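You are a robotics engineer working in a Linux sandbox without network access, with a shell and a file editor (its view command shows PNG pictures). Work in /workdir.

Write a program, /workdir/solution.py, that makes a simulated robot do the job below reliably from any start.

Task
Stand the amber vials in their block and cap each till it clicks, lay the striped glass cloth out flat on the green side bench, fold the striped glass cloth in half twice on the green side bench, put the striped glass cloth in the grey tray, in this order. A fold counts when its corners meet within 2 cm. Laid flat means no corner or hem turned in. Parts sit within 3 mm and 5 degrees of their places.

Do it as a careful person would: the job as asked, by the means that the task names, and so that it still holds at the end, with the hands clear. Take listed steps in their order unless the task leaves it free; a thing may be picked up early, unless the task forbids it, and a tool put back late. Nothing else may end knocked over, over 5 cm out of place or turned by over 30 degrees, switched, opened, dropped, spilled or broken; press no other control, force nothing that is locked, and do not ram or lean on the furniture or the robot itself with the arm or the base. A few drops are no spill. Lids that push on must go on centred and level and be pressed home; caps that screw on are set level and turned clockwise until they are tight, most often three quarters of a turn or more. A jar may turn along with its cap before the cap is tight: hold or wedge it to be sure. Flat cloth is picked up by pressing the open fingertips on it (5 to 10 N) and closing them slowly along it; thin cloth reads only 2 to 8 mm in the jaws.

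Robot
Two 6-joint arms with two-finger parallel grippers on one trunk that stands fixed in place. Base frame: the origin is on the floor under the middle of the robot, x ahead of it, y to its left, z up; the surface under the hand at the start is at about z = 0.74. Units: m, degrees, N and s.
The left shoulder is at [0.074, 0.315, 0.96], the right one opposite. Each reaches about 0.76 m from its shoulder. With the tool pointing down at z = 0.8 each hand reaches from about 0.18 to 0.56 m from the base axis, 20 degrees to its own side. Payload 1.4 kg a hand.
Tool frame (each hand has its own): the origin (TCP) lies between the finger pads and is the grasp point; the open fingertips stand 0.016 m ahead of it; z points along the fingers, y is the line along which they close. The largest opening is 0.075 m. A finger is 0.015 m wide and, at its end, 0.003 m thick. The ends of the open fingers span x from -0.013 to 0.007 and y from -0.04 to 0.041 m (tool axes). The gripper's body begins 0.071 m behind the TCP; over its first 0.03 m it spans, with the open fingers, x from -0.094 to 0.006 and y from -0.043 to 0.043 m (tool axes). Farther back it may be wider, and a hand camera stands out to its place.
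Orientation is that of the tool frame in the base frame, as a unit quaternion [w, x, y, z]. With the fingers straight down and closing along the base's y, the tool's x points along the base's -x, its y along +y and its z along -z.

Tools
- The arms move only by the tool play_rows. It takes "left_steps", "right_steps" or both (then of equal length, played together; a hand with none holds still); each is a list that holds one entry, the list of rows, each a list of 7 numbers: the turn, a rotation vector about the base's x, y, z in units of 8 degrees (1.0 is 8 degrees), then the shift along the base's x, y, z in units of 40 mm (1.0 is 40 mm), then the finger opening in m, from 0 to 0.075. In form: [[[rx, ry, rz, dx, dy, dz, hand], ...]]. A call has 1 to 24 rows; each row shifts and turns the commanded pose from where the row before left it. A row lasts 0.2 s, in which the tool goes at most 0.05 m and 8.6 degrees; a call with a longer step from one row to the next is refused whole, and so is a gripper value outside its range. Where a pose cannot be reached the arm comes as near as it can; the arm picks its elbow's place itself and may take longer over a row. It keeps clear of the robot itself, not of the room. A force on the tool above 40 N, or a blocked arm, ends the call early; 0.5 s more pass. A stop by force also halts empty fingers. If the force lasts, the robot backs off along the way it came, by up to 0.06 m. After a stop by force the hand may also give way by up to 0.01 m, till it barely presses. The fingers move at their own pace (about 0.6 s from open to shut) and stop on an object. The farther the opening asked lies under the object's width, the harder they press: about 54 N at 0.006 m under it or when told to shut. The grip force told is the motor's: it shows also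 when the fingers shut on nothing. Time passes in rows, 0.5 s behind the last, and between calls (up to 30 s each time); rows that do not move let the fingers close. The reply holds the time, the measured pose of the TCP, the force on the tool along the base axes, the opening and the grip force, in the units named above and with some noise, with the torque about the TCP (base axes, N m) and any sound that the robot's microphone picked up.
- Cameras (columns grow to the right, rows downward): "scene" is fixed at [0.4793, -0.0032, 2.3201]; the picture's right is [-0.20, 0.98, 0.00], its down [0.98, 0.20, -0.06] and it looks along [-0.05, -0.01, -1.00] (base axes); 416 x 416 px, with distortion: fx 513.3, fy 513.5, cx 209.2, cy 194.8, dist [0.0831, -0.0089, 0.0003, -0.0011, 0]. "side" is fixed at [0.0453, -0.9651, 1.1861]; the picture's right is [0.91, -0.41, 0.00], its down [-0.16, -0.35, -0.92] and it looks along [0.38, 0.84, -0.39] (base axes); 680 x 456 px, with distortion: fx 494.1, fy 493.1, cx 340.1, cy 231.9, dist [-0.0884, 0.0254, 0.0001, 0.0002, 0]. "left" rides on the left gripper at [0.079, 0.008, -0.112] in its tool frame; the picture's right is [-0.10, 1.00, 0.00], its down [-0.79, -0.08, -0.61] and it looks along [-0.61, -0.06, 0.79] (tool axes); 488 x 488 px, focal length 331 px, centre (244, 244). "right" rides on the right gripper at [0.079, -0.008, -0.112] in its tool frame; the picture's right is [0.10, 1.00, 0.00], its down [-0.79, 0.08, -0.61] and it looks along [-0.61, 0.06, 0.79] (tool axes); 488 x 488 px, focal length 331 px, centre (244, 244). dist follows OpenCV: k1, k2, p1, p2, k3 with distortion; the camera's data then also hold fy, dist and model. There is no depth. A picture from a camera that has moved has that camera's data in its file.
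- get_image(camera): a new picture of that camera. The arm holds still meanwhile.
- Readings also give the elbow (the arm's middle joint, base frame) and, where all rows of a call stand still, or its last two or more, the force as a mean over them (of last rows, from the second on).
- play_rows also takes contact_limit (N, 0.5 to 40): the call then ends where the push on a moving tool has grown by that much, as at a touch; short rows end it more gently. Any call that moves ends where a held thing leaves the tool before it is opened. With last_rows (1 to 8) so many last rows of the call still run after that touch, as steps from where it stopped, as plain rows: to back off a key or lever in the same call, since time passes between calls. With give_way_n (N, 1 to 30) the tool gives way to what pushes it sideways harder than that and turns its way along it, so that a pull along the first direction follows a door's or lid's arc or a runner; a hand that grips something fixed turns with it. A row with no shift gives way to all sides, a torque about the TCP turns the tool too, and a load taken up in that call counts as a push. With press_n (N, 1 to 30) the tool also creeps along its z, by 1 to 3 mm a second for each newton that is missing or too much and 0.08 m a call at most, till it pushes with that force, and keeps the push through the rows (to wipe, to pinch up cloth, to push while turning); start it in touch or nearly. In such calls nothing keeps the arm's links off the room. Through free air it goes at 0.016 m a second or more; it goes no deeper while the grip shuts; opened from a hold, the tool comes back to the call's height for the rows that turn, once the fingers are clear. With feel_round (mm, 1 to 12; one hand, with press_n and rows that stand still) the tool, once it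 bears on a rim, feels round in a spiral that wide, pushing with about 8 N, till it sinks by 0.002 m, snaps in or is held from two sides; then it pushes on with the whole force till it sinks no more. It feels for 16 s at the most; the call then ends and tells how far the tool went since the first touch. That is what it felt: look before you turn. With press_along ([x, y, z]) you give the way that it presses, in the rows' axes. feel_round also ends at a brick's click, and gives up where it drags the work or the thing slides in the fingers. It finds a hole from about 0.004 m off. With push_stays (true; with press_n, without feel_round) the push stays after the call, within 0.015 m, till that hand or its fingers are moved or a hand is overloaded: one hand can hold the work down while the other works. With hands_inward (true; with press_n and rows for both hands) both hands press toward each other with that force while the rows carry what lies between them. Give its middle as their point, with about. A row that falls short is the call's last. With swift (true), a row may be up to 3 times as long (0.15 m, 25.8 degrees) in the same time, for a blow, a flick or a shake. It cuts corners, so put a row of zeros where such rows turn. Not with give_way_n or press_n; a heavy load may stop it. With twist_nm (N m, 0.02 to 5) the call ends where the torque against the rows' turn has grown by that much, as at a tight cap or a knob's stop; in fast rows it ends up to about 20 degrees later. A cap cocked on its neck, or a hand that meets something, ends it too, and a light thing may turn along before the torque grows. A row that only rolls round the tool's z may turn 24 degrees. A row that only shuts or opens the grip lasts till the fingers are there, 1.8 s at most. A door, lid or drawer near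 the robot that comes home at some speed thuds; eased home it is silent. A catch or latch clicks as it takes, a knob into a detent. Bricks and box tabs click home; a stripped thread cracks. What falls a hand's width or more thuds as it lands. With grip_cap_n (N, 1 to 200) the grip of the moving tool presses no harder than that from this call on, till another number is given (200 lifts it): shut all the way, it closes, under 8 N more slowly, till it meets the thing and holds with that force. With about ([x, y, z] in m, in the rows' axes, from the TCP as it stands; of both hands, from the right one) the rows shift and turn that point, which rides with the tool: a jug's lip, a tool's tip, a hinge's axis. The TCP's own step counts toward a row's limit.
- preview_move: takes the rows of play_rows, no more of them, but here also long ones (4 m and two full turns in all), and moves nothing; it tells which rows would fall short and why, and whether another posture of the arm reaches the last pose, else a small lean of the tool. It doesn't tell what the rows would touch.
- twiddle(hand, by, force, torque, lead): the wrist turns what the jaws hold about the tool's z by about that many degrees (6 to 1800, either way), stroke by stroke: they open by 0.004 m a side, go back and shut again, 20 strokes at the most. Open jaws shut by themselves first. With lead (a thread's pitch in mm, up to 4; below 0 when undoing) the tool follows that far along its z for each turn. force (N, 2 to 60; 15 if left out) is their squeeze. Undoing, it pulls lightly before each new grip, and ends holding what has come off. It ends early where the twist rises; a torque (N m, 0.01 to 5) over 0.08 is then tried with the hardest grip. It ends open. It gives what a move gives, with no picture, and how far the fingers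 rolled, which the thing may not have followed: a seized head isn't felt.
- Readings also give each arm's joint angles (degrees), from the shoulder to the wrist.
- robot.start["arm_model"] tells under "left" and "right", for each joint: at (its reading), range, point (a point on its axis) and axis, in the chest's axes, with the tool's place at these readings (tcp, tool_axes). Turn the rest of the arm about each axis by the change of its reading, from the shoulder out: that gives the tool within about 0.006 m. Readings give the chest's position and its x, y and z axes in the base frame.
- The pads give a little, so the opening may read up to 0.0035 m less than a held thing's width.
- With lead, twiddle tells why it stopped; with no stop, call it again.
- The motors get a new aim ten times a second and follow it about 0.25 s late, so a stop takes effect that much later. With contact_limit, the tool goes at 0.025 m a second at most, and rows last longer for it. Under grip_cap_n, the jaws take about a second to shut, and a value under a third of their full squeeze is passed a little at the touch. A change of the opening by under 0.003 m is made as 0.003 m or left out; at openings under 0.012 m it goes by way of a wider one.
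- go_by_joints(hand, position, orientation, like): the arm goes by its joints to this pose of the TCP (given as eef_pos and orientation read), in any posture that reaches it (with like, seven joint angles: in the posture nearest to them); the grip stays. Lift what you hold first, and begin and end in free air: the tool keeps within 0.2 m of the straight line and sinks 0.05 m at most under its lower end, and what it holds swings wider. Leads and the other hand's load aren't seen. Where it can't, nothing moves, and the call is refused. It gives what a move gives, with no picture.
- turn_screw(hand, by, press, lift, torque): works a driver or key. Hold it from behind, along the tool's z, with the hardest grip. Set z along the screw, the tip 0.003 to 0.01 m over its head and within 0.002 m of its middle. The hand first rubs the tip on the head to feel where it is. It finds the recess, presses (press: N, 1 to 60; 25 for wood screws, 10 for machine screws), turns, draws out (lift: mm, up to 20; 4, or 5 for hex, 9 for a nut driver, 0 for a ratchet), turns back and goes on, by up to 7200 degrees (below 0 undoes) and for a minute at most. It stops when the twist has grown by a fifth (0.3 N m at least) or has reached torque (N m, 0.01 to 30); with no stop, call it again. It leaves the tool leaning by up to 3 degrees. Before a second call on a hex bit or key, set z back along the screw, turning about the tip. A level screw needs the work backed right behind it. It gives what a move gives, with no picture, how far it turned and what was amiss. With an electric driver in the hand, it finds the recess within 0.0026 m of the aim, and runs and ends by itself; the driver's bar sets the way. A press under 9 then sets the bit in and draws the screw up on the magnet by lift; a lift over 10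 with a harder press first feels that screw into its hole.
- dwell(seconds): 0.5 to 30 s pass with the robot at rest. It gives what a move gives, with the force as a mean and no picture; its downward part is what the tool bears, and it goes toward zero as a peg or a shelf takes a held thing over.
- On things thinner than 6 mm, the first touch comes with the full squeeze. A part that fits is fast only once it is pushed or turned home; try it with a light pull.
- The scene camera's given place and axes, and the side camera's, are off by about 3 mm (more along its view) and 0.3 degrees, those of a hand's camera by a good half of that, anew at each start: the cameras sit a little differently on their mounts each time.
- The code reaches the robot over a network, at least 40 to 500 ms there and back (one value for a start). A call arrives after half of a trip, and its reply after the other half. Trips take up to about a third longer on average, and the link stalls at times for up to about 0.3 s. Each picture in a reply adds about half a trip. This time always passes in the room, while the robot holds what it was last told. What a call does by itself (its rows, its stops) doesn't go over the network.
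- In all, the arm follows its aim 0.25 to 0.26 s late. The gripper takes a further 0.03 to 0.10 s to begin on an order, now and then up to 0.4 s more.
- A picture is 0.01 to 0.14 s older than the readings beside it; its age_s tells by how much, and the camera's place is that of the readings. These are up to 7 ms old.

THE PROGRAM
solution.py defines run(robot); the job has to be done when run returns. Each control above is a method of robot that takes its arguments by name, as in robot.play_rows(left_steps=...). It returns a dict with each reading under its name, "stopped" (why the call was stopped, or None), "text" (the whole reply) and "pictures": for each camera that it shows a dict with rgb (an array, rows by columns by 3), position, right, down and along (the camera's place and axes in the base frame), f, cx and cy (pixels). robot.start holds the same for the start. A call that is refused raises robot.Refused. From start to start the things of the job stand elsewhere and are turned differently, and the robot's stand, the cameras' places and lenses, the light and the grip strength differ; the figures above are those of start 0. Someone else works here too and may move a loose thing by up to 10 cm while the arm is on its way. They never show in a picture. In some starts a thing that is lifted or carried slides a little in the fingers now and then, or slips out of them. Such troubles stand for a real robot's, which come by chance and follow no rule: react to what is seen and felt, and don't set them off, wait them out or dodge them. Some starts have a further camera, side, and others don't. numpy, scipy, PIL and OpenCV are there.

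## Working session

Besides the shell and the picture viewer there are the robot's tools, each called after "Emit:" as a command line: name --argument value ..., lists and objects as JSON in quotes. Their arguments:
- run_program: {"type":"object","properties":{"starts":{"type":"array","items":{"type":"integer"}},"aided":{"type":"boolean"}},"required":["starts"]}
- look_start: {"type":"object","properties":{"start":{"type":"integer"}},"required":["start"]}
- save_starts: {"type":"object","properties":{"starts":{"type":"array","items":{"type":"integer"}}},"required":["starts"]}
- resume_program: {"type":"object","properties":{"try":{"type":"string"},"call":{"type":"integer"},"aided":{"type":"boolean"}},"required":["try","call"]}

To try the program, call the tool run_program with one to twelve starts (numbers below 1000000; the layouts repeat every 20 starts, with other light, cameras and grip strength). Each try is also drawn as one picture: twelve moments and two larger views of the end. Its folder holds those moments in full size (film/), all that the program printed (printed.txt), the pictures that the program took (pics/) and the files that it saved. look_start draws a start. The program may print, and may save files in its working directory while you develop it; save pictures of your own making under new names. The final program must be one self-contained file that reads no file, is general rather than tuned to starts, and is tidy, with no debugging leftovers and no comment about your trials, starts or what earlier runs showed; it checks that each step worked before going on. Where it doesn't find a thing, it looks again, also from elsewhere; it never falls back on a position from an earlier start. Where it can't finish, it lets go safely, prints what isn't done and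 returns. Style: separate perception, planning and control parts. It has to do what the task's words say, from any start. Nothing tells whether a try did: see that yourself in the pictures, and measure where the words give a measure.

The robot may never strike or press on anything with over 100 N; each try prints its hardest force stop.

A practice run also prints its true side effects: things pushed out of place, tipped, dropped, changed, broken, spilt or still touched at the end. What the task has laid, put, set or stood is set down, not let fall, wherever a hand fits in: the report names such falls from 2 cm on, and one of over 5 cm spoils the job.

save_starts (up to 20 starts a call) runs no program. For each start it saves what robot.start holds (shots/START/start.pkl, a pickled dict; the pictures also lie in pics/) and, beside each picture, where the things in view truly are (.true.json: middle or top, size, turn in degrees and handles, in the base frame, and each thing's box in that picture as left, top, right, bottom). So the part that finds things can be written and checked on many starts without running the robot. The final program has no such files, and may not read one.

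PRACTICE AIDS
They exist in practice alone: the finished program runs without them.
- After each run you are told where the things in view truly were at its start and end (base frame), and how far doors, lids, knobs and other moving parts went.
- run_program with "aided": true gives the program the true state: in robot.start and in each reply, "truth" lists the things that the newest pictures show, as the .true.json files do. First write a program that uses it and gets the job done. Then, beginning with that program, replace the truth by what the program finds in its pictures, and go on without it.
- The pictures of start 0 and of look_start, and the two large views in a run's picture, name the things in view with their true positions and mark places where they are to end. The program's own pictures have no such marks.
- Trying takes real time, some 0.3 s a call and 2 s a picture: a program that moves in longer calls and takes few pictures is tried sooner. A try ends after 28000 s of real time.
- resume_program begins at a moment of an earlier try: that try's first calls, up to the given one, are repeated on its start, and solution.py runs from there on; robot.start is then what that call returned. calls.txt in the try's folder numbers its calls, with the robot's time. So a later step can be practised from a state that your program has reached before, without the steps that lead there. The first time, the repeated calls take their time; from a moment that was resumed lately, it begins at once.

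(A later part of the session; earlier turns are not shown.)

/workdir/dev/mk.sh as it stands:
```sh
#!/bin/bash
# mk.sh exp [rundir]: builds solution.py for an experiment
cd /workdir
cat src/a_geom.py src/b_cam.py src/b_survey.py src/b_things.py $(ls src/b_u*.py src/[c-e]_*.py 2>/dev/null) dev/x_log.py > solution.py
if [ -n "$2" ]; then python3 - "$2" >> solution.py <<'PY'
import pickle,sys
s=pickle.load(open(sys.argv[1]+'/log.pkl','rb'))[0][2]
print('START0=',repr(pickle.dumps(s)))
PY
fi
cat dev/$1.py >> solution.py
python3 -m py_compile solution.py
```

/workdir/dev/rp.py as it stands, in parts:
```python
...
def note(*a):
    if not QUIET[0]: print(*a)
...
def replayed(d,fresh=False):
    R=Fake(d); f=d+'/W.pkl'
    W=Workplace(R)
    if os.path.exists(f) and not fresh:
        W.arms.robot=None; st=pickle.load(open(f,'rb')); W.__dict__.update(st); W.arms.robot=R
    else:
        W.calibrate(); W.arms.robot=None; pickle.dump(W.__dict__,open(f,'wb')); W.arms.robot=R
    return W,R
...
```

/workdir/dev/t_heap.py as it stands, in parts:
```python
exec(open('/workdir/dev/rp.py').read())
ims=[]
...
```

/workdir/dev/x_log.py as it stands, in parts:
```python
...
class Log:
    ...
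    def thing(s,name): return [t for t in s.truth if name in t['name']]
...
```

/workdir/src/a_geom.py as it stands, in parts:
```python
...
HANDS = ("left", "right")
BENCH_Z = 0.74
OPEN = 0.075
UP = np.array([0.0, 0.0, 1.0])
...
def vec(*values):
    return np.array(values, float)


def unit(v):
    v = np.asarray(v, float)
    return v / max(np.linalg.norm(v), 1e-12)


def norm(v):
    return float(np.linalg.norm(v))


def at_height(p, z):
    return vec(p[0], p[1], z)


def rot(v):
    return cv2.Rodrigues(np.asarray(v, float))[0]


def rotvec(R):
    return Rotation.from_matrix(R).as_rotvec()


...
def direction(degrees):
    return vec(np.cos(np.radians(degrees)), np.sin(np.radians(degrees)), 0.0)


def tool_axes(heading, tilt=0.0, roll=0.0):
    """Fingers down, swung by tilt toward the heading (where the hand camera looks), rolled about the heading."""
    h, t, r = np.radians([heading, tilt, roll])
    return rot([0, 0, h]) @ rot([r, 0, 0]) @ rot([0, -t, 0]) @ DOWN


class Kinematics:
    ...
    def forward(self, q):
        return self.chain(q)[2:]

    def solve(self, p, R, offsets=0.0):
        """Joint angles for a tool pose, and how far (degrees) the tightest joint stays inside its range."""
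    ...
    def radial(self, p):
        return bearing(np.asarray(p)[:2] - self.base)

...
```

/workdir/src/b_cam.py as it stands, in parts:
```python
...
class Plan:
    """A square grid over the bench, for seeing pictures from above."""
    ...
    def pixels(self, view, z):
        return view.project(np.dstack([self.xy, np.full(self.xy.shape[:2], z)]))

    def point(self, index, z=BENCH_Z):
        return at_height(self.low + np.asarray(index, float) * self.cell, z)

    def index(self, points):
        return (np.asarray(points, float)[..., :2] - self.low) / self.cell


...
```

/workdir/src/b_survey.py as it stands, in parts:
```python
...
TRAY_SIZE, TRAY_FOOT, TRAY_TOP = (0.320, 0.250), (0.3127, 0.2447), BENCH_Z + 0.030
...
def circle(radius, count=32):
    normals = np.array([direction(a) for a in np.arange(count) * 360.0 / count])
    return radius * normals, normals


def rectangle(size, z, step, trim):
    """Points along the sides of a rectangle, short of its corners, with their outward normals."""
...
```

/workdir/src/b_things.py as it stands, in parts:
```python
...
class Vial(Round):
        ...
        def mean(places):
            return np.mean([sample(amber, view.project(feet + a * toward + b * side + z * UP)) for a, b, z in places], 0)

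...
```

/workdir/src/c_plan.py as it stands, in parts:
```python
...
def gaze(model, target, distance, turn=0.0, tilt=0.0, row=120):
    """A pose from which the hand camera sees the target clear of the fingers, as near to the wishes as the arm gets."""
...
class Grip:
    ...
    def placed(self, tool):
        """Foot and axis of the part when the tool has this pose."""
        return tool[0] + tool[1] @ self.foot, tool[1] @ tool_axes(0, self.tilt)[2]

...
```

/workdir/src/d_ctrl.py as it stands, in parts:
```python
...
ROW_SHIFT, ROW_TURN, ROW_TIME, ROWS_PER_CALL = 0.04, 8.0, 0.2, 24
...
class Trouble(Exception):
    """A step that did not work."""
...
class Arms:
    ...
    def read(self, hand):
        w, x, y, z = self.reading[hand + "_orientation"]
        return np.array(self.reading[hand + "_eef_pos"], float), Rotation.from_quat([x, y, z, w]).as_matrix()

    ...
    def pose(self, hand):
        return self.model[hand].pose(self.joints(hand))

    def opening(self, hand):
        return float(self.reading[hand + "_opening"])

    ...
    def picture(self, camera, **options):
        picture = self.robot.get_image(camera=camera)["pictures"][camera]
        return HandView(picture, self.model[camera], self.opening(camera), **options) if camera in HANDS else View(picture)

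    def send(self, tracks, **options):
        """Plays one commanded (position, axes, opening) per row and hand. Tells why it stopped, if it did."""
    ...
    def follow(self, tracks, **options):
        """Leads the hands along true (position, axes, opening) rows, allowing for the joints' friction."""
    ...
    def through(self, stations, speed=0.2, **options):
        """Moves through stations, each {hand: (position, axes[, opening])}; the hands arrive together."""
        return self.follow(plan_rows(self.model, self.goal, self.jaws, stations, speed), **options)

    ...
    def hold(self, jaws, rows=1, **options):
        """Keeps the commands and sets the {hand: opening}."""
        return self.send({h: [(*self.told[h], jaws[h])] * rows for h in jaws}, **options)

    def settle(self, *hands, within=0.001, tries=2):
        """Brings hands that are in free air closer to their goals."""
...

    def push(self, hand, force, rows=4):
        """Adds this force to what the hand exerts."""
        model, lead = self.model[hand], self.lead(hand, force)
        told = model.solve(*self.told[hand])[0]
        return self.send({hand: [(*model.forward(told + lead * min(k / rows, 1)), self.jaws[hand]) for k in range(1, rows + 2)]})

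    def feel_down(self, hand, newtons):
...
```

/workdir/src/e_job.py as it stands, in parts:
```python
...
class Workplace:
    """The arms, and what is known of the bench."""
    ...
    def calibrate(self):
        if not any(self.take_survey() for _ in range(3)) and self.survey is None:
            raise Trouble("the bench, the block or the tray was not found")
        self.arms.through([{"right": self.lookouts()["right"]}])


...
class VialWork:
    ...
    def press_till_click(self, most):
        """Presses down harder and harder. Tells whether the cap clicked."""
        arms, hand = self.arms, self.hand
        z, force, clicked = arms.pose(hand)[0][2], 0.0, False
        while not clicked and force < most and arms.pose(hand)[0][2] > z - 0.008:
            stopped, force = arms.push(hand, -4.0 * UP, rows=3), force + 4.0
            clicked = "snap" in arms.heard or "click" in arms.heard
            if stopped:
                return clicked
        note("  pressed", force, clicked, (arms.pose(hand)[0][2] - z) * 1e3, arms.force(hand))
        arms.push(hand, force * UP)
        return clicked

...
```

View /workdir/dev/m0.png

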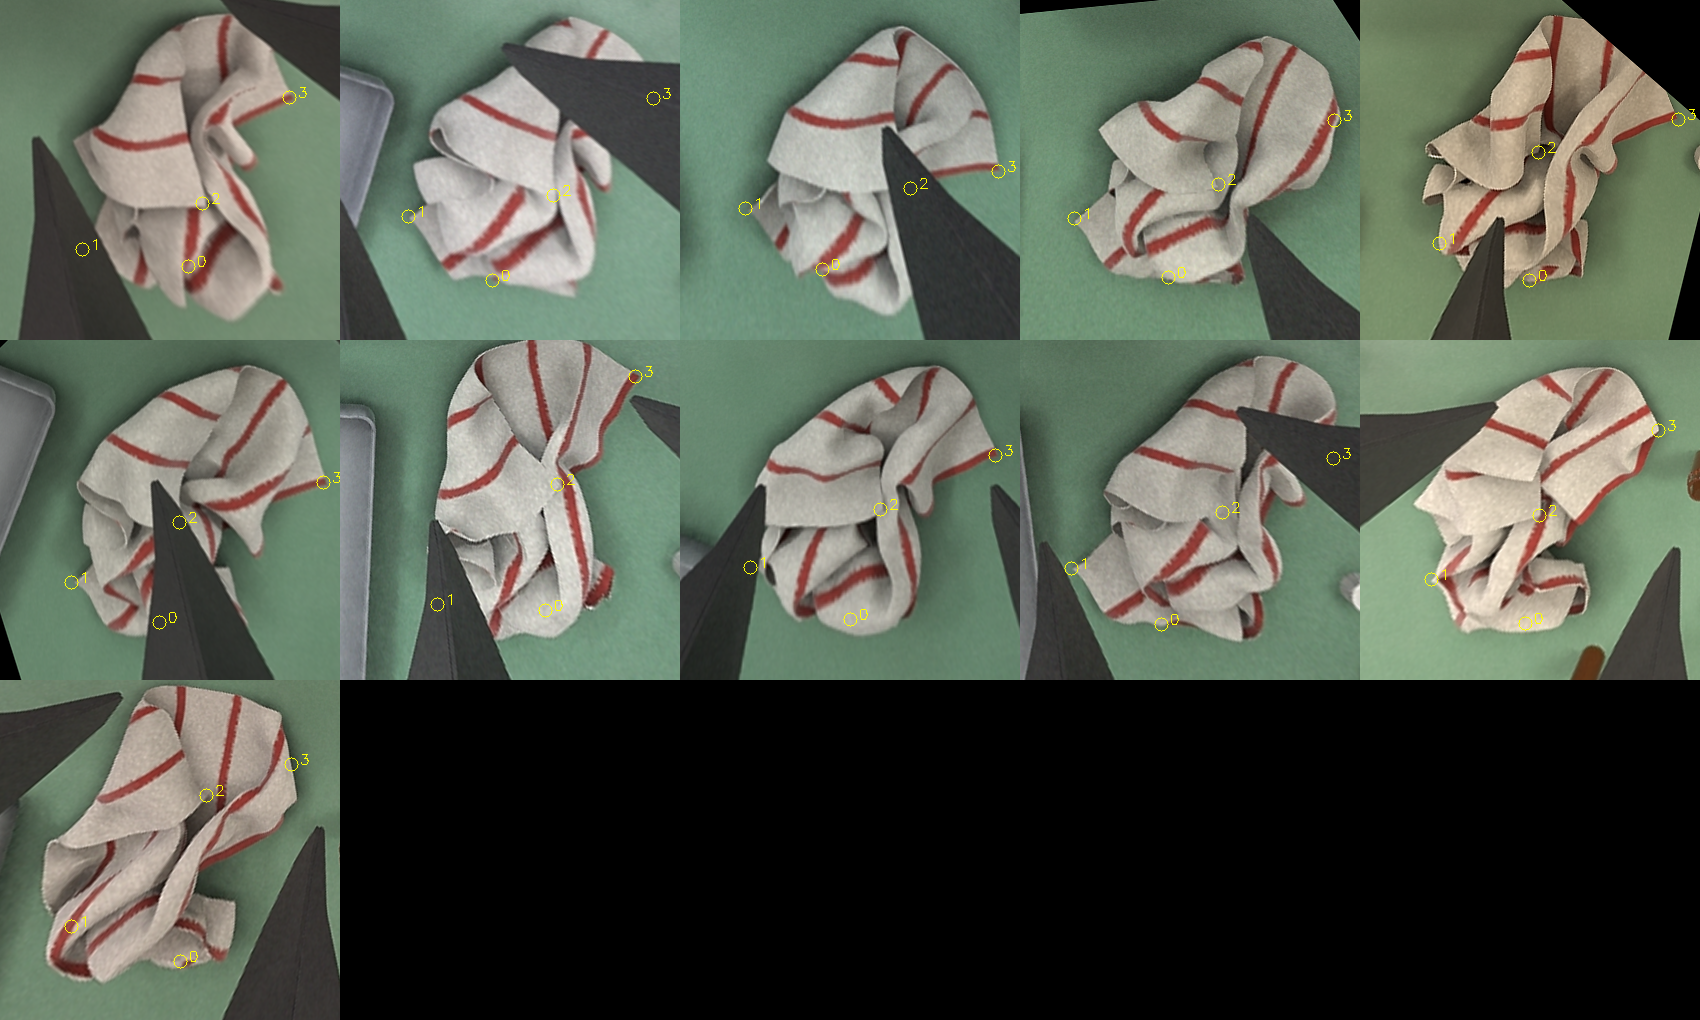

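```bash
cd /workdir && python3 - <<'E'
def sub(f,a,b):
    s=open(f).read(); assert s.count(a)==1,(f,a,s.count(a)); open(f,'w').write(s.replace(a,b))
sub('src/d_ctrl.py','''    def push(self, hand, force, rows=4):
        """Adds this force to what the hand exerts."""
        model, lead = self.model[hand], self.lead(hand, force)
        told = model.solve(*self.told[hand])[0]
        return self.send({hand: [(*model.forward(told + lead * min(k / rows, 1)), self.jaws[hand]) for k in range(1, rows + 2)]})
''','''    def push(self, forces, rows=4):
        """Adds {hand: force} to what the hands exert."""
        tracks = {}
        for hand, force in forces.items():
            model, lead = self.model[hand], self.lead(hand, force)
            told = model.solve(*self.told[hand])[0]
            tracks[hand] = [(*model.forward(told + lead * min(k / rows, 1)), self.jaws[hand]) for k in range(1, rows + 2)]
        return self.send(tracks)
''')
sub('src/e_job.py',"arms.push(hand, -4.0 * UP, rows=3)","arms.push({hand: -4.0 * UP}, rows=3)")
sub('src/e_job.py',"        arms.push(hand, force * UP)\n","")
E
cat > src/c_uplan.py <<'E'


# =====================================================================================================
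# Planning: holding cloth at the fingertips
# =====================================================================================================

TIP = vec(0.003, 0.0, 0.016)


def least_tilt(model, tip, axes_at, most):
    """The pose with the fingertips here and the least tilt that the arm reaches, or None."""
    def margin(tilt):
        R = axes_at(tilt)
        return model.margin(tip - R @ TIP, R)

    high = next((tilt for tilt in range(0, most + 1, 5) if margin(tilt) > 3), None)
    if high is None:
        return None
    low = max(high - 5, 0)
    for _ in range(4):
        low, high = (low, (low + high) / 2) if margin((low + high) / 2) > 3 else ((low + high) / 2, high)
    return tip - axes_at(high) @ TIP, axes_at(high)


def pinch_pose(model, tip, heading):
    """Both fingertips level, closing across the heading."""
    return least_tilt(model, tip, lambda tilt: tool_axes(heading, tilt), 45)


def carry_pose(model, tip, heading):
    """The hand turned to the heading and leaning outward from its arm's base as far as it must."""
    axis = np.cross(direction(model.radial(tip)), UP)
    most = 45 if tip[2] < BENCH_Z + 0.04 else 110
    return least_tilt(model, tip, lambda tilt: rot(np.radians(tilt) * axis) @ tool_axes(heading), most)


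def plan_carry(model, start, stops, counts):
    """Poses from the start pose through stops (x, y, z, heading), with so many rows from each stop to the next."""
    points = np.vstack([np.linspace(a, b, count + 1)[1:] for a, b, count in zip(stops, stops[1:], counts)])
    poses = [carry_pose(model, point[:3], point[3]) for point in np.vstack([stops[0], points])]
    if any(pose is None for pose in poses):
        return None
    first = rotvec(start[1] @ poses[0][1].T)
    fading = [rot(first * max(1 - row / (1 + np.degrees(norm(first)) / 5), 0)) @ R for row, (_, R) in enumerate(poses)][1:]
    return [(point[:3] - R @ TIP, R) for point, R in zip(points, fading)]
E
cat > src/d_ucloth.py <<'E'


class Fingertips:
    """Pinches cloth and carries it. A hand's place is that of its fingertips, with its heading: (x, y, z, heading)."""

    def __init__(self, arms):
        self.arms, self.heading = arms, {hand: 0.0 for hand in HANDS}

    def place(self, hand):
        p, R = self.arms.goal[hand]
        return vec(*(p + R @ TIP), self.heading[hand])

    def tip(self, hand):
        p, R = self.arms.pose(hand)
        return p + R @ TIP

    def holds(self, hand):
        return self.arms.jaws[hand] == 0 and self.arms.opening(hand) > 0.0006

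    def carry(self, *stops, speed=0.15, jaws=None):
        """Moves through stops, each {hand: place}."""
        arms, hands = self.arms, list(stops[0])
        places = {h: np.array([self.place(h)] + [stop[h] for stop in stops]) for h in hands}
        steps = [np.diff(places[h], axis=0) for h in hands]
        seconds = np.max([np.maximum(np.linalg.norm(s[:, :3], axis=1) / speed, np.abs(s[:, 3]) / 35) for s in steps], axis=0)
        counts = np.maximum(np.ceil(seconds / ROW_TIME), 1).astype(int)
        poses = {h: plan_carry(arms.model[h], arms.goal[h], places[h], counts) for h in hands}
        if any(track is None for track in poses.values()):
            raise Trouble("a place is out of reach %s" % places)
        self.heading.update({h: places[h][-1, 3] for h in hands})
        stopped = arms.follow({h: [(p, R, arms.jaws[h] if jaws is None else jaws) for p, R in poses[h]] for h in hands})
        if stopped:
            raise Trouble("the hands were stopped: " + stopped)

    def pinch(self, places, wide=0.04, press=7.0):
        """Presses open fingertips on the cloth at {hand: place}, shuts them slowly and lifts them a little."""
        arms = self.arms
        self.carry({h: place + (0, 0, 0.06, 0) for h, place in places.items()}, speed=0.22, jaws=wide)
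        poses = {h: pinch_pose(arms.model[h], place[:3] + 0.02 * UP, place[3]) for h, place in places.items()}
        arms.through([{h: (p - 0.008 * UP, R) for h, (p, R) in poses.items()}], speed=0.1)
        arms.settle(*places, within=0.002)
        arms.through([{h: (p - 0.021 * UP, R) for h, (p, R) in poses.items()}], speed=0.04)
        arms.push({h: -(press - np.clip(arms.force(h)[2], 0, 5)) * UP for h in places}, rows=2)
        note("  pressed", *[(h, (self.tip(h) - places[h][:3]) * 1e3, arms.force(h)) for h in places])
        arms.send({h: [(*arms.told[h], opening) for opening in np.r_[np.linspace(wide, 0, 7)[1:], 0, 0]] for h in places})
        note("  shut", *[(h, (self.tip(h) - places[h][:3]) * 1e3, arms.opening(h)) for h in places])
        arms.through([poses], speed=0.06)
        note("  lifted", *[(h, arms.opening(h)) for h in places])

    def release(self, *hands, wide=0.03):
        self.arms.send({h: [(*self.arms.told[h], opening) for opening in (0.01, 0.02, wide)] for h in hands})
        self.carry({h: self.place(h) + (0, 0, 0.07, 0) for h in hands}, speed=0.12)
E
cat > dev/x_cloth.py <<'E'

import os
START=int(os.getcwd().split('start')[-1].split('_')[0]); VAR=START//20
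class X:
    def __init__(s,R):
        s.R=R; s.W=W=Workplace(R); W.calibrate(); s.A=W.arms; s.F=Fingertips(s.A); s.M=W.models
        s.near=W.survey.bench.pose[0]
        t=W.survey.tray.placed(rectangle(TRAY_SIZE,0,.005,0)[0]); s.y0=t[t[:,0]<s.near+.38,1].max(); s.y1=W.survey.block.pose[1]-.086
        s.yc=s.y0+.265; s.xn=max(s.near+.03,.25); s.home()
    def home(s,*hands):
        s.F.carry({h:vec(*(s.M[h].base+.25*direction(25*np.sign(s.M[h].base[1]))[:2]),.93,0) for h in hands or HANDS},speed=.22,jaws=OPEN)
    def corners(s,tag='',cams=()):
        s.R.get_image(camera='scene'); c=s.R.thing('cloth'); C=np.array(c[0]['own_corners'])
        note(tag,'#',s.R.n,'t',s.A.reading['t'],np.round(C*1e3).astype(int).tolist(),c[0]['lies_open'],'top',c[0]['top_z'],[s.A.opening(h) for h in HANDS])
        for k in cams:
            if k in s.R.start['pictures']: s.R.get_image(camera=k)
        return C
    def overview(s,tag):
        s.A.through([{h:gaze(s.M[h],vec(s.xn+.14,s.yc,.74),.45,0,20,125) for h in HANDS}],speed=.22); s.A.hold({h:OPEN for h in HANDS})
        V=[s.A.picture(h) for h in HANDS]; C=s.corners(tag)
        plan=Plan((s.near-.03,s.yc-.33),(s.near+.47,s.yc+.33),.0012); acc=0; wt=0
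        for v in V:
            px=plan.pixels(v,.742).astype(np.float32); w=cv2.remap(cv2.distanceTransform(np.pad(v.clear,1).astype(np.uint8),cv2.DIST_L2,3)[1:-1,1:-1],px[...,0],px[...,1],cv2.INTER_LINEAR)[...,None]**2+1e-6
            acc=acc+w*cv2.remap(v.rgb[:,:,::-1].copy(),px[...,0],px[...,1],cv2.INTER_CUBIC); wt=wt+w
        im=(acc/wt).astype(np.uint8)
        for k,p in enumerate(C):
            i,j=plan.index(p).astype(int); cv2.circle(im,(int(j),int(i)),4,(0,255,255),1)
        cv2.imwrite('o%03d_%s.png'%(s.R.n,tag),im); return C
    def both(s,x,z,w,y=None,hd=None):
        y=s.yc if y is None else y
        return {h:vec(x,y+k*w/2,z,s.F.heading[h] if hd is None else hd[h]) for h,k in (('left',1),('right',-1))}
    def stretch(s,x,z,w,most):
        while w<most:
            w+=.02; s.F.carry(s.both(x,z,w)); sep=s.F.tip('left')[1]-s.F.tip('right')[1]
            if sep<w-.014: break
        note('  taut',w,sep); s.F.carry(s.both(x,z,sep+.002)); return sep+.002
    def tail(s,h):
        k=1 if h=='left' else -1; p=s.F.place(h); x=s.xn+.17; hd=0
        s.F.carry({h:vec(x,s.yc+k*.0,1.0,hd)},{h:vec(x,s.yc-k*.05,1.3,hd)},speed=.2)
        s.F.carry({h:vec(x,s.yc+k*.12,1.12,hd)},{h:vec(x,s.yc+k*.26,1.0,hd)},speed=.15)
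def inward(c,i,d=0.02):
    return at_height(c[i]+d*unit(at_height(c[(i+1)%4]-c[i],0))+d*unit(at_height(c[(i-1)%4]-c[i],0)),.74)
E
cat > dev/e10.py <<'E'
exec(open('/workdir/dev/x_cloth.py').read())
def go(R):
    x=X(R); F=x.F; A=x.A; M=x.M
    c=x.corners('start'); m=np.array(R.thing('cloth')[0]['centre'])
    p=at_height(c[3]+.025*unit(at_height(m-c[3],0)),.74)
    F.pinch({'left':vec(*p,M['left'].radial(p))}); x.tail('left'); c=x.corners('tail',['side'])
    i=int(np.argmin(c[:,1])); p=at_height(c[i]+.025*unit(at_height(F.tip('left')-c[i],0)),.74)
    F.pinch({'right':vec(*p,M['right'].radial(p))}); x.corners('diag')
    z0={'left':0,'right':0}
    F.carry(x.both(x.xn+.2,1.05,.42,hd=z0)); w=x.stretch(x.xn+.2,1.05,.42,.58); x.corners('stretched',['side'])
    F.carry(x.both(x.xn+.33,1.03,w),x.both(x.xn+.02,.80,w)); 
    F.carry({'right':vec(x.xn+.02,x.yc-.22,.76,0)}); F.release('right'); x.home('right'); c=x.corners('triangle')
    a=int(np.argmin([norm(q-F.tip('left')) for q in c])); b=3-a; p=inward(c,b)
    F.pinch({'right':vec(*p,M['right'].radial(p))})
    F.carry(x.both(x.xn+.18,1.1,.33,hd=z0)); w=x.stretch(x.xn+.18,1.1,.33,.48); x.corners('stretched',['side'])
    F.carry(x.both(x.xn+.0,1.08,w),x.both(x.xn+.0,1.04,w),x.both(x.xn+.33,.765,w)); F.release(*HANDS); c=x.overview('pass1')
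    hd={0:(0,0),1:(-90,90),2:(-45,45),3:(45,-45)}[VAR%4]; d=.02; wide=.03 if VAR>=4 else .04
    ids=sorted([(a+2)%4,(b+2)%4],key=lambda i:-c[i,1]); P={h:vec(*inward(c,i,d),t) for h,i,t in zip(('left','right'),ids,hd)}
    F.pinch(P,wide); x.corners('pinched',HANDS); w=norm(P['left'][:2]-P['right'][:2])
    F.carry(x.both(x.xn+.18,1.08,w-.05)); w=x.stretch(x.xn+.18,1.08,w-.05,.48)
    F.carry(x.both(x.xn+.38,1.07,w)); x.corners('hang',['side'])
    F.carry(x.both(x.xn+.38,1.045,w),x.both(x.xn+.10,.80,w),x.both(x.xn+.02,.752,w)); x.corners('laid',HANDS); F.release(*HANDS); c=x.overview('pass2')
    P={h:vec(*inward(c,i,d),t) for h,i,t in zip(('left','right'),ids,hd)}
    F.pinch(P,wide)
    F.carry(x.both(x.xn+.18,1.08,w),x.both(x.xn+.0,1.08,w)); x.corners('hang',['side'])
    F.carry(x.both(x.xn+.0,1.045,w),x.both(x.xn+.185,.885,w)); c=x.corners('half',['side','left'])
    low=sorted(set(range(4))-set(ids),key=lambda i:-c[i,1])
    T={h:vec(*(at_height(c[i],.755)+(.02,-k*(abs(c[low[0],1]-c[low[1],1])-w)/2,0)),F.heading[h]) for h,i,k in zip(('left','right'),low,(1,-1))}
    F.carry({h:t+(.07,0,.06,0) for h,t in T.items()},T,speed=.1); x.corners('met',HANDS); F.release(*HANDS); c=x.overview('fold1')
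    p=at_height(c.mean(0)+(.08,0,0),.74); h='left' if p[1]>0 else 'right'; k=1 if h=='left' else -1
    x.home(); F.pinch({h:vec(*p,0)}); F.carry({h:vec(*p[:2],1.02,0)}); x.corners('mid',['side',h])
    F.carry({h:vec(p[0],p[1]-k*.1,1.0,0)},{h:vec(p[0],p[1]-k*.1,.975,0)},{h:vec(p[0],p[1]+k*.09,.80,0)},{h:vec(p[0],p[1]+k*.17,.755,0)}); x.corners('laid',[h]); F.release(h); x.overview('fold2')
E
sed -i 's#src/b_u\*.py src/\[c-e\]_\*.py#src/b_u*.py src/[c-e]_*.py#' dev/mk.sh; bash dev/mk.sh e10; python3 - <<'E'
exec(open('/workdir/dev/rp.py').read())
W,R=replayed('runs/014_start100'); M=W.models['left']
for z in (.745,.8,.9,1.0,1.05,1.1,1.2,1.3,1.35):
    rs=[r for r in np.arange(.05,.85,.01) if carry_pose(M,vec(.06+r,.3,z),0) is not None]
    print(z,round(min(rs),2),round(max(rs),2),[int(np.degrees(np.arccos(-carry_pose(M,vec(.06+r,.3,z),0)[1][2,2]))) if carry_pose(M,vec(.06+r,.3,z),0) else -1 for r in (.15,.2,.25,.3,.4,.5,.6,.7)])
t=time.time(); [carry_pose(M,vec(.6,.3,1.1),0) for _ in range(20)]; print((time.time()-t)/20)
E
```

```text
0.745 0.06 0.68 [0, 0, 0, 0, 0, 3, 25, -1]
0.8 0.05 0.77 [0, 0, 0, 0, 0, 5, 26, 50]
0.9 0.05 0.79 [0, 0, 0, 0, 0, 11, 32, 54]
1.0 0.08 0.79 [3, 0, 0, 1, 9, 23, 42, 62]
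1.05 0.1 0.78 [21, 14, 12, 12, 18, 30, 48, 68]
1.1 0.11 0.78 [35, 27, 24, 23, 26, 38, 54, 74]
1.2 0.14 0.75 [54, 48, 44, 43, 45, 56, 70, 89]
1.3 0.17 0.69 [-1, 66, 63, 62, 66, 75, 87, -1]
1.35 0.18 0.65 [-1, 75, 73, 73, 77, 85, 97, -1]
0.0023642897605895994
```

```bash
cd /workdir; ls; ls runs | tail -20; wc -l src/* dev/e10.py dev/x_cloth.py dev/x_log.py; cat dev/e10.py dev/x_cloth.py
```

```text
__pycache__
dev
pics
runs
shots
solution.py
src
start0
013_start108
013_start109
013_start110
013_start111
013_start113
013_start118
013_start119
014_start100
014_start102
014_start103
014_start105
014_start109
014_start110
014_start111
014_start112
014_start113
014_start114
014_start115
014_start117
015_start100
  184 src/a_geom.py
  164 src/b_cam.py
  220 src/b_survey.py
  146 src/b_things.py
   16 src/b_ucloth.py
  152 src/c_plan.py
   45 src/c_uplan.py
  164 src/d_ctrl.py
   52 src/d_ucloth.py
  373 src/e_job.py
   32 dev/e10.py
   42 dev/x_cloth.py
   43 dev/x_log.py
 1633 total
exec(open('/workdir/dev/x_cloth.py').read())
def go(R):
    x=X(R); F=x.F; A=x.A; M=x.M
    c=x.corners('start'); m=np.array(R.thing('cloth')[0]['centre'])
    p=at_height(c[3]+.025*unit(at_height(m-c[3],0)),.74)
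    F.pinch({'left':vec(*p,M['left'].radial(p))}); x.tail('left'); c=x.corners('tail',['side'])
    i=int(np.argmin(c[:,1])); p=at_height(c[i]+.025*unit(at_height(F.tip('left')-c[i],0)),.74)
    F.pinch({'right':vec(*p,M['right'].radial(p))}); x.corners('diag')
    z0={'left':0,'right':0}
    F.carry(x.both(x.xn+.2,1.05,.42,hd=z0)); w=x.stretch(x.xn+.2,1.05,.42,.58); x.corners('stretched',['side'])
    F.carry(x.both(x.xn+.33,1.03,w),x.both(x.xn+.02,.80,w)); 
    F.carry({'right':vec(x.xn+.02,x.yc-.22,.76,0)}); F.release('right'); x.home('right'); c=x.corners('triangle')
    a=int(np.argmin([norm(q-F.tip('left')) for q in c])); b=3-a; p=inward(c,b)
    F.pinch({'right':vec(*p,M['right'].radial(p))})
    F.carry(x.both(x.xn+.18,1.1,.33,hd=z0)); w=x.stretch(x.xn+.18,1.1,.33,.48); x.corners('stretched',['side'])
    F.carry(x.both(x.xn+.0,1.08,w),x.both(x.xn+.0,1.04,w),x.both(x.xn+.33,.765,w)); F.release(*HANDS); c=x.overview('pass1')
    hd={0:(0,0),1:(-90,90),2:(-45,45),3:(45,-45)}[VAR%4]; d=.02; wide=.03 if VAR>=4 else .04
    ids=sorted([(a+2)%4,(b+2)%4],key=lambda i:-c[i,1]); P={h:vec(*inward(c,i,d),t) for h,i,t in zip(('left','right'),ids,hd)}
    F.pinch(P,wide); x.corners('pinched',HANDS); w=norm(P['left'][:2]-P['right'][:2])
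    F.carry(x.both(x.xn+.18,1.08,w-.05)); w=x.stretch(x.xn+.18,1.08,w-.05,.48)
    F.carry(x.both(x.xn+.38,1.07,w)); x.corners('hang',['side'])
    F.carry(x.both(x.xn+.38,1.045,w),x.both(x.xn+.10,.80,w),x.both(x.xn+.02,.752,w)); x.corners('laid',HANDS); F.release(*HANDS); c=x.overview('pass2')
    P={h:vec(*inward(c,i,d),t) for h,i,t in zip(('left','right'),ids,hd)}
    F.pinch(P,wide)
    F.carry(x.both(x.xn+.18,1.08,w),x.both(x.xn+.0,1.08,w)); x.corners('hang',['side'])
    F.carry(x.both(x.xn+.0,1.045,w),x.both(x.xn+.185,.885,w)); c=x.corners('half',['side','left'])
    low=sorted(set(range(4))-set(ids),key=lambda i:-c[i,1])
    T={h:vec(*(at_height(c[i],.755)+(.02,-k*(abs(c[low[0],1]-c[low[1],1])-w)/2,0)),F.heading[h]) for h,i,k in zip(('left','right'),low,(1,-1))}
    F.carry({h:t+(.07,0,.06,0) for h,t in T.items()},T,speed=.1); x.corners('met',HANDS); F.release(*HANDS); c=x.overview('fold1')
    p=at_height(c.mean(0)+(.08,0,0),.74); h='left' if p[1]>0 else 'right'; k=1 if h=='left' else -1
    x.home(); F.pinch({h:vec(*p,0)}); F.carry({h:vec(*p[:2],1.02,0)}); x.corners('mid',['side',h])
    F.carry({h:vec(p[0],p[1]-k*.1,1.0,0)},{h:vec(p[0],p[1]-k*.1,.975,0)},{h:vec(p[0],p[1]+k*.09,.80,0)},{h:vec(p[0],p[1]+k*.17,.755,0)}); x.corners('laid',[h]); F.release(h); x.overview('fold2')

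import os
START=int(os.getcwd().split('start')[-1].split('_')[0]); VAR=START//20
class X:
    def __init__(s,R):
        s.R=R; s.W=W=Workplace(R); W.calibrate(); s.A=W.arms; s.F=Fingertips(s.A); s.M=W.models
        s.near=W.survey.bench.pose[0]
        t=W.survey.tray.placed(rectangle(TRAY_SIZE,0,.005,0)[0]); s.y0=t[t[:,0]<s.near+.38,1].max(); s.y1=W.survey.block.pose[1]-.086
        s.yc=s.y0+.265; s.xn=max(s.near+.03,.25); s.home()
    def home(s,*hands):
        s.F.carry({h:vec(*(s.M[h].base+.25*direction(25*np.sign(s.M[h].base[1]))[:2]),.93,0) for h in hands or HANDS},speed=.22,jaws=OPEN)
    def corners(s,tag='',cams=()):
        s.R.get_image(camera='scene'); c=s.R.thing('cloth'); C=np.array(c[0]['own_corners'])
        note(tag,'#',s.R.n,'t',s.A.reading['t'],np.round(C*1e3).astype(int).tolist(),c[0]['lies_open'],'top',c[0]['top_z'],[s.A.opening(h) for h in HANDS])
        for k in cams:
            if k in s.R.start['pictures']: s.R.get_image(camera=k)
        return C
    def overview(s,tag):
        s.A.through([{h:gaze(s.M[h],vec(s.xn+.14,s.yc,.74),.45,0,20,125) for h in HANDS}],speed=.22); s.A.hold({h:OPEN for h in HANDS})
        V=[s.A.picture(h) for h in HANDS]; C=s.corners(tag)
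        plan=Plan((s.near-.03,s.yc-.33),(s.near+.47,s.yc+.33),.0012); acc=0; wt=0
        for v in V:
            px=plan.pixels(v,.742).astype(np.float32); w=cv2.remap(cv2.distanceTransform(np.pad(v.clear,1).astype(np.uint8),cv2.DIST_L2,3)[1:-1,1:-1],px[...,0],px[...,1],cv2.INTER_LINEAR)[...,None]**2+1e-6
            acc=acc+w*cv2.remap(v.rgb[:,:,::-1].copy(),px[...,0],px[...,1],cv2.INTER_CUBIC); wt=wt+w
        im=(acc/wt).astype(np.uint8)
        for k,p in enumerate(C):
            i,j=plan.index(p).astype(int); cv2.circle(im,(int(j),int(i)),4,(0,255,255),1)
        cv2.imwrite('o%03d_%s.png'%(s.R.n,tag),im); return C
    def both(s,x,z,w,y=None,hd=None):
        y=s.yc if y is None else y
        return {h:vec(x,y+k*w/2,z,s.F.heading[h] if hd is None else hd[h]) for h,k in (('left',1),('right',-1))}
    def stretch(s,x,z,w,most):
        while w<most:
            w+=.02; s.F.carry(s.both(x,z,w)); sep=s.F.tip('left')[1]-s.F.tip('right')[1]
            if sep<w-.014: break
        note('  taut',w,sep); s.F.carry(s.both(x,z,sep+.002)); return sep+.002
    def tail(s,h):
        k=1 if h=='left' else -1; p=s.F.place(h); x=s.xn+.17; hd=0
        s.F.carry({h:vec(x,s.yc+k*.0,1.0,hd)},{h:vec(x,s.yc-k*.05,1.3,hd)},speed=.2)
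        s.F.carry({h:vec(x,s.yc+k*.12,1.12,hd)},{h:vec(x,s.yc+k*.26,1.0,hd)},speed=.15)
def inward(c,i,d=0.02):
    return at_height(c[i]+d*unit(at_height(c[(i+1)%4]-c[i],0))+d*unit(at_height(c[(i-1)%4]-c[i],0)),.74)
```

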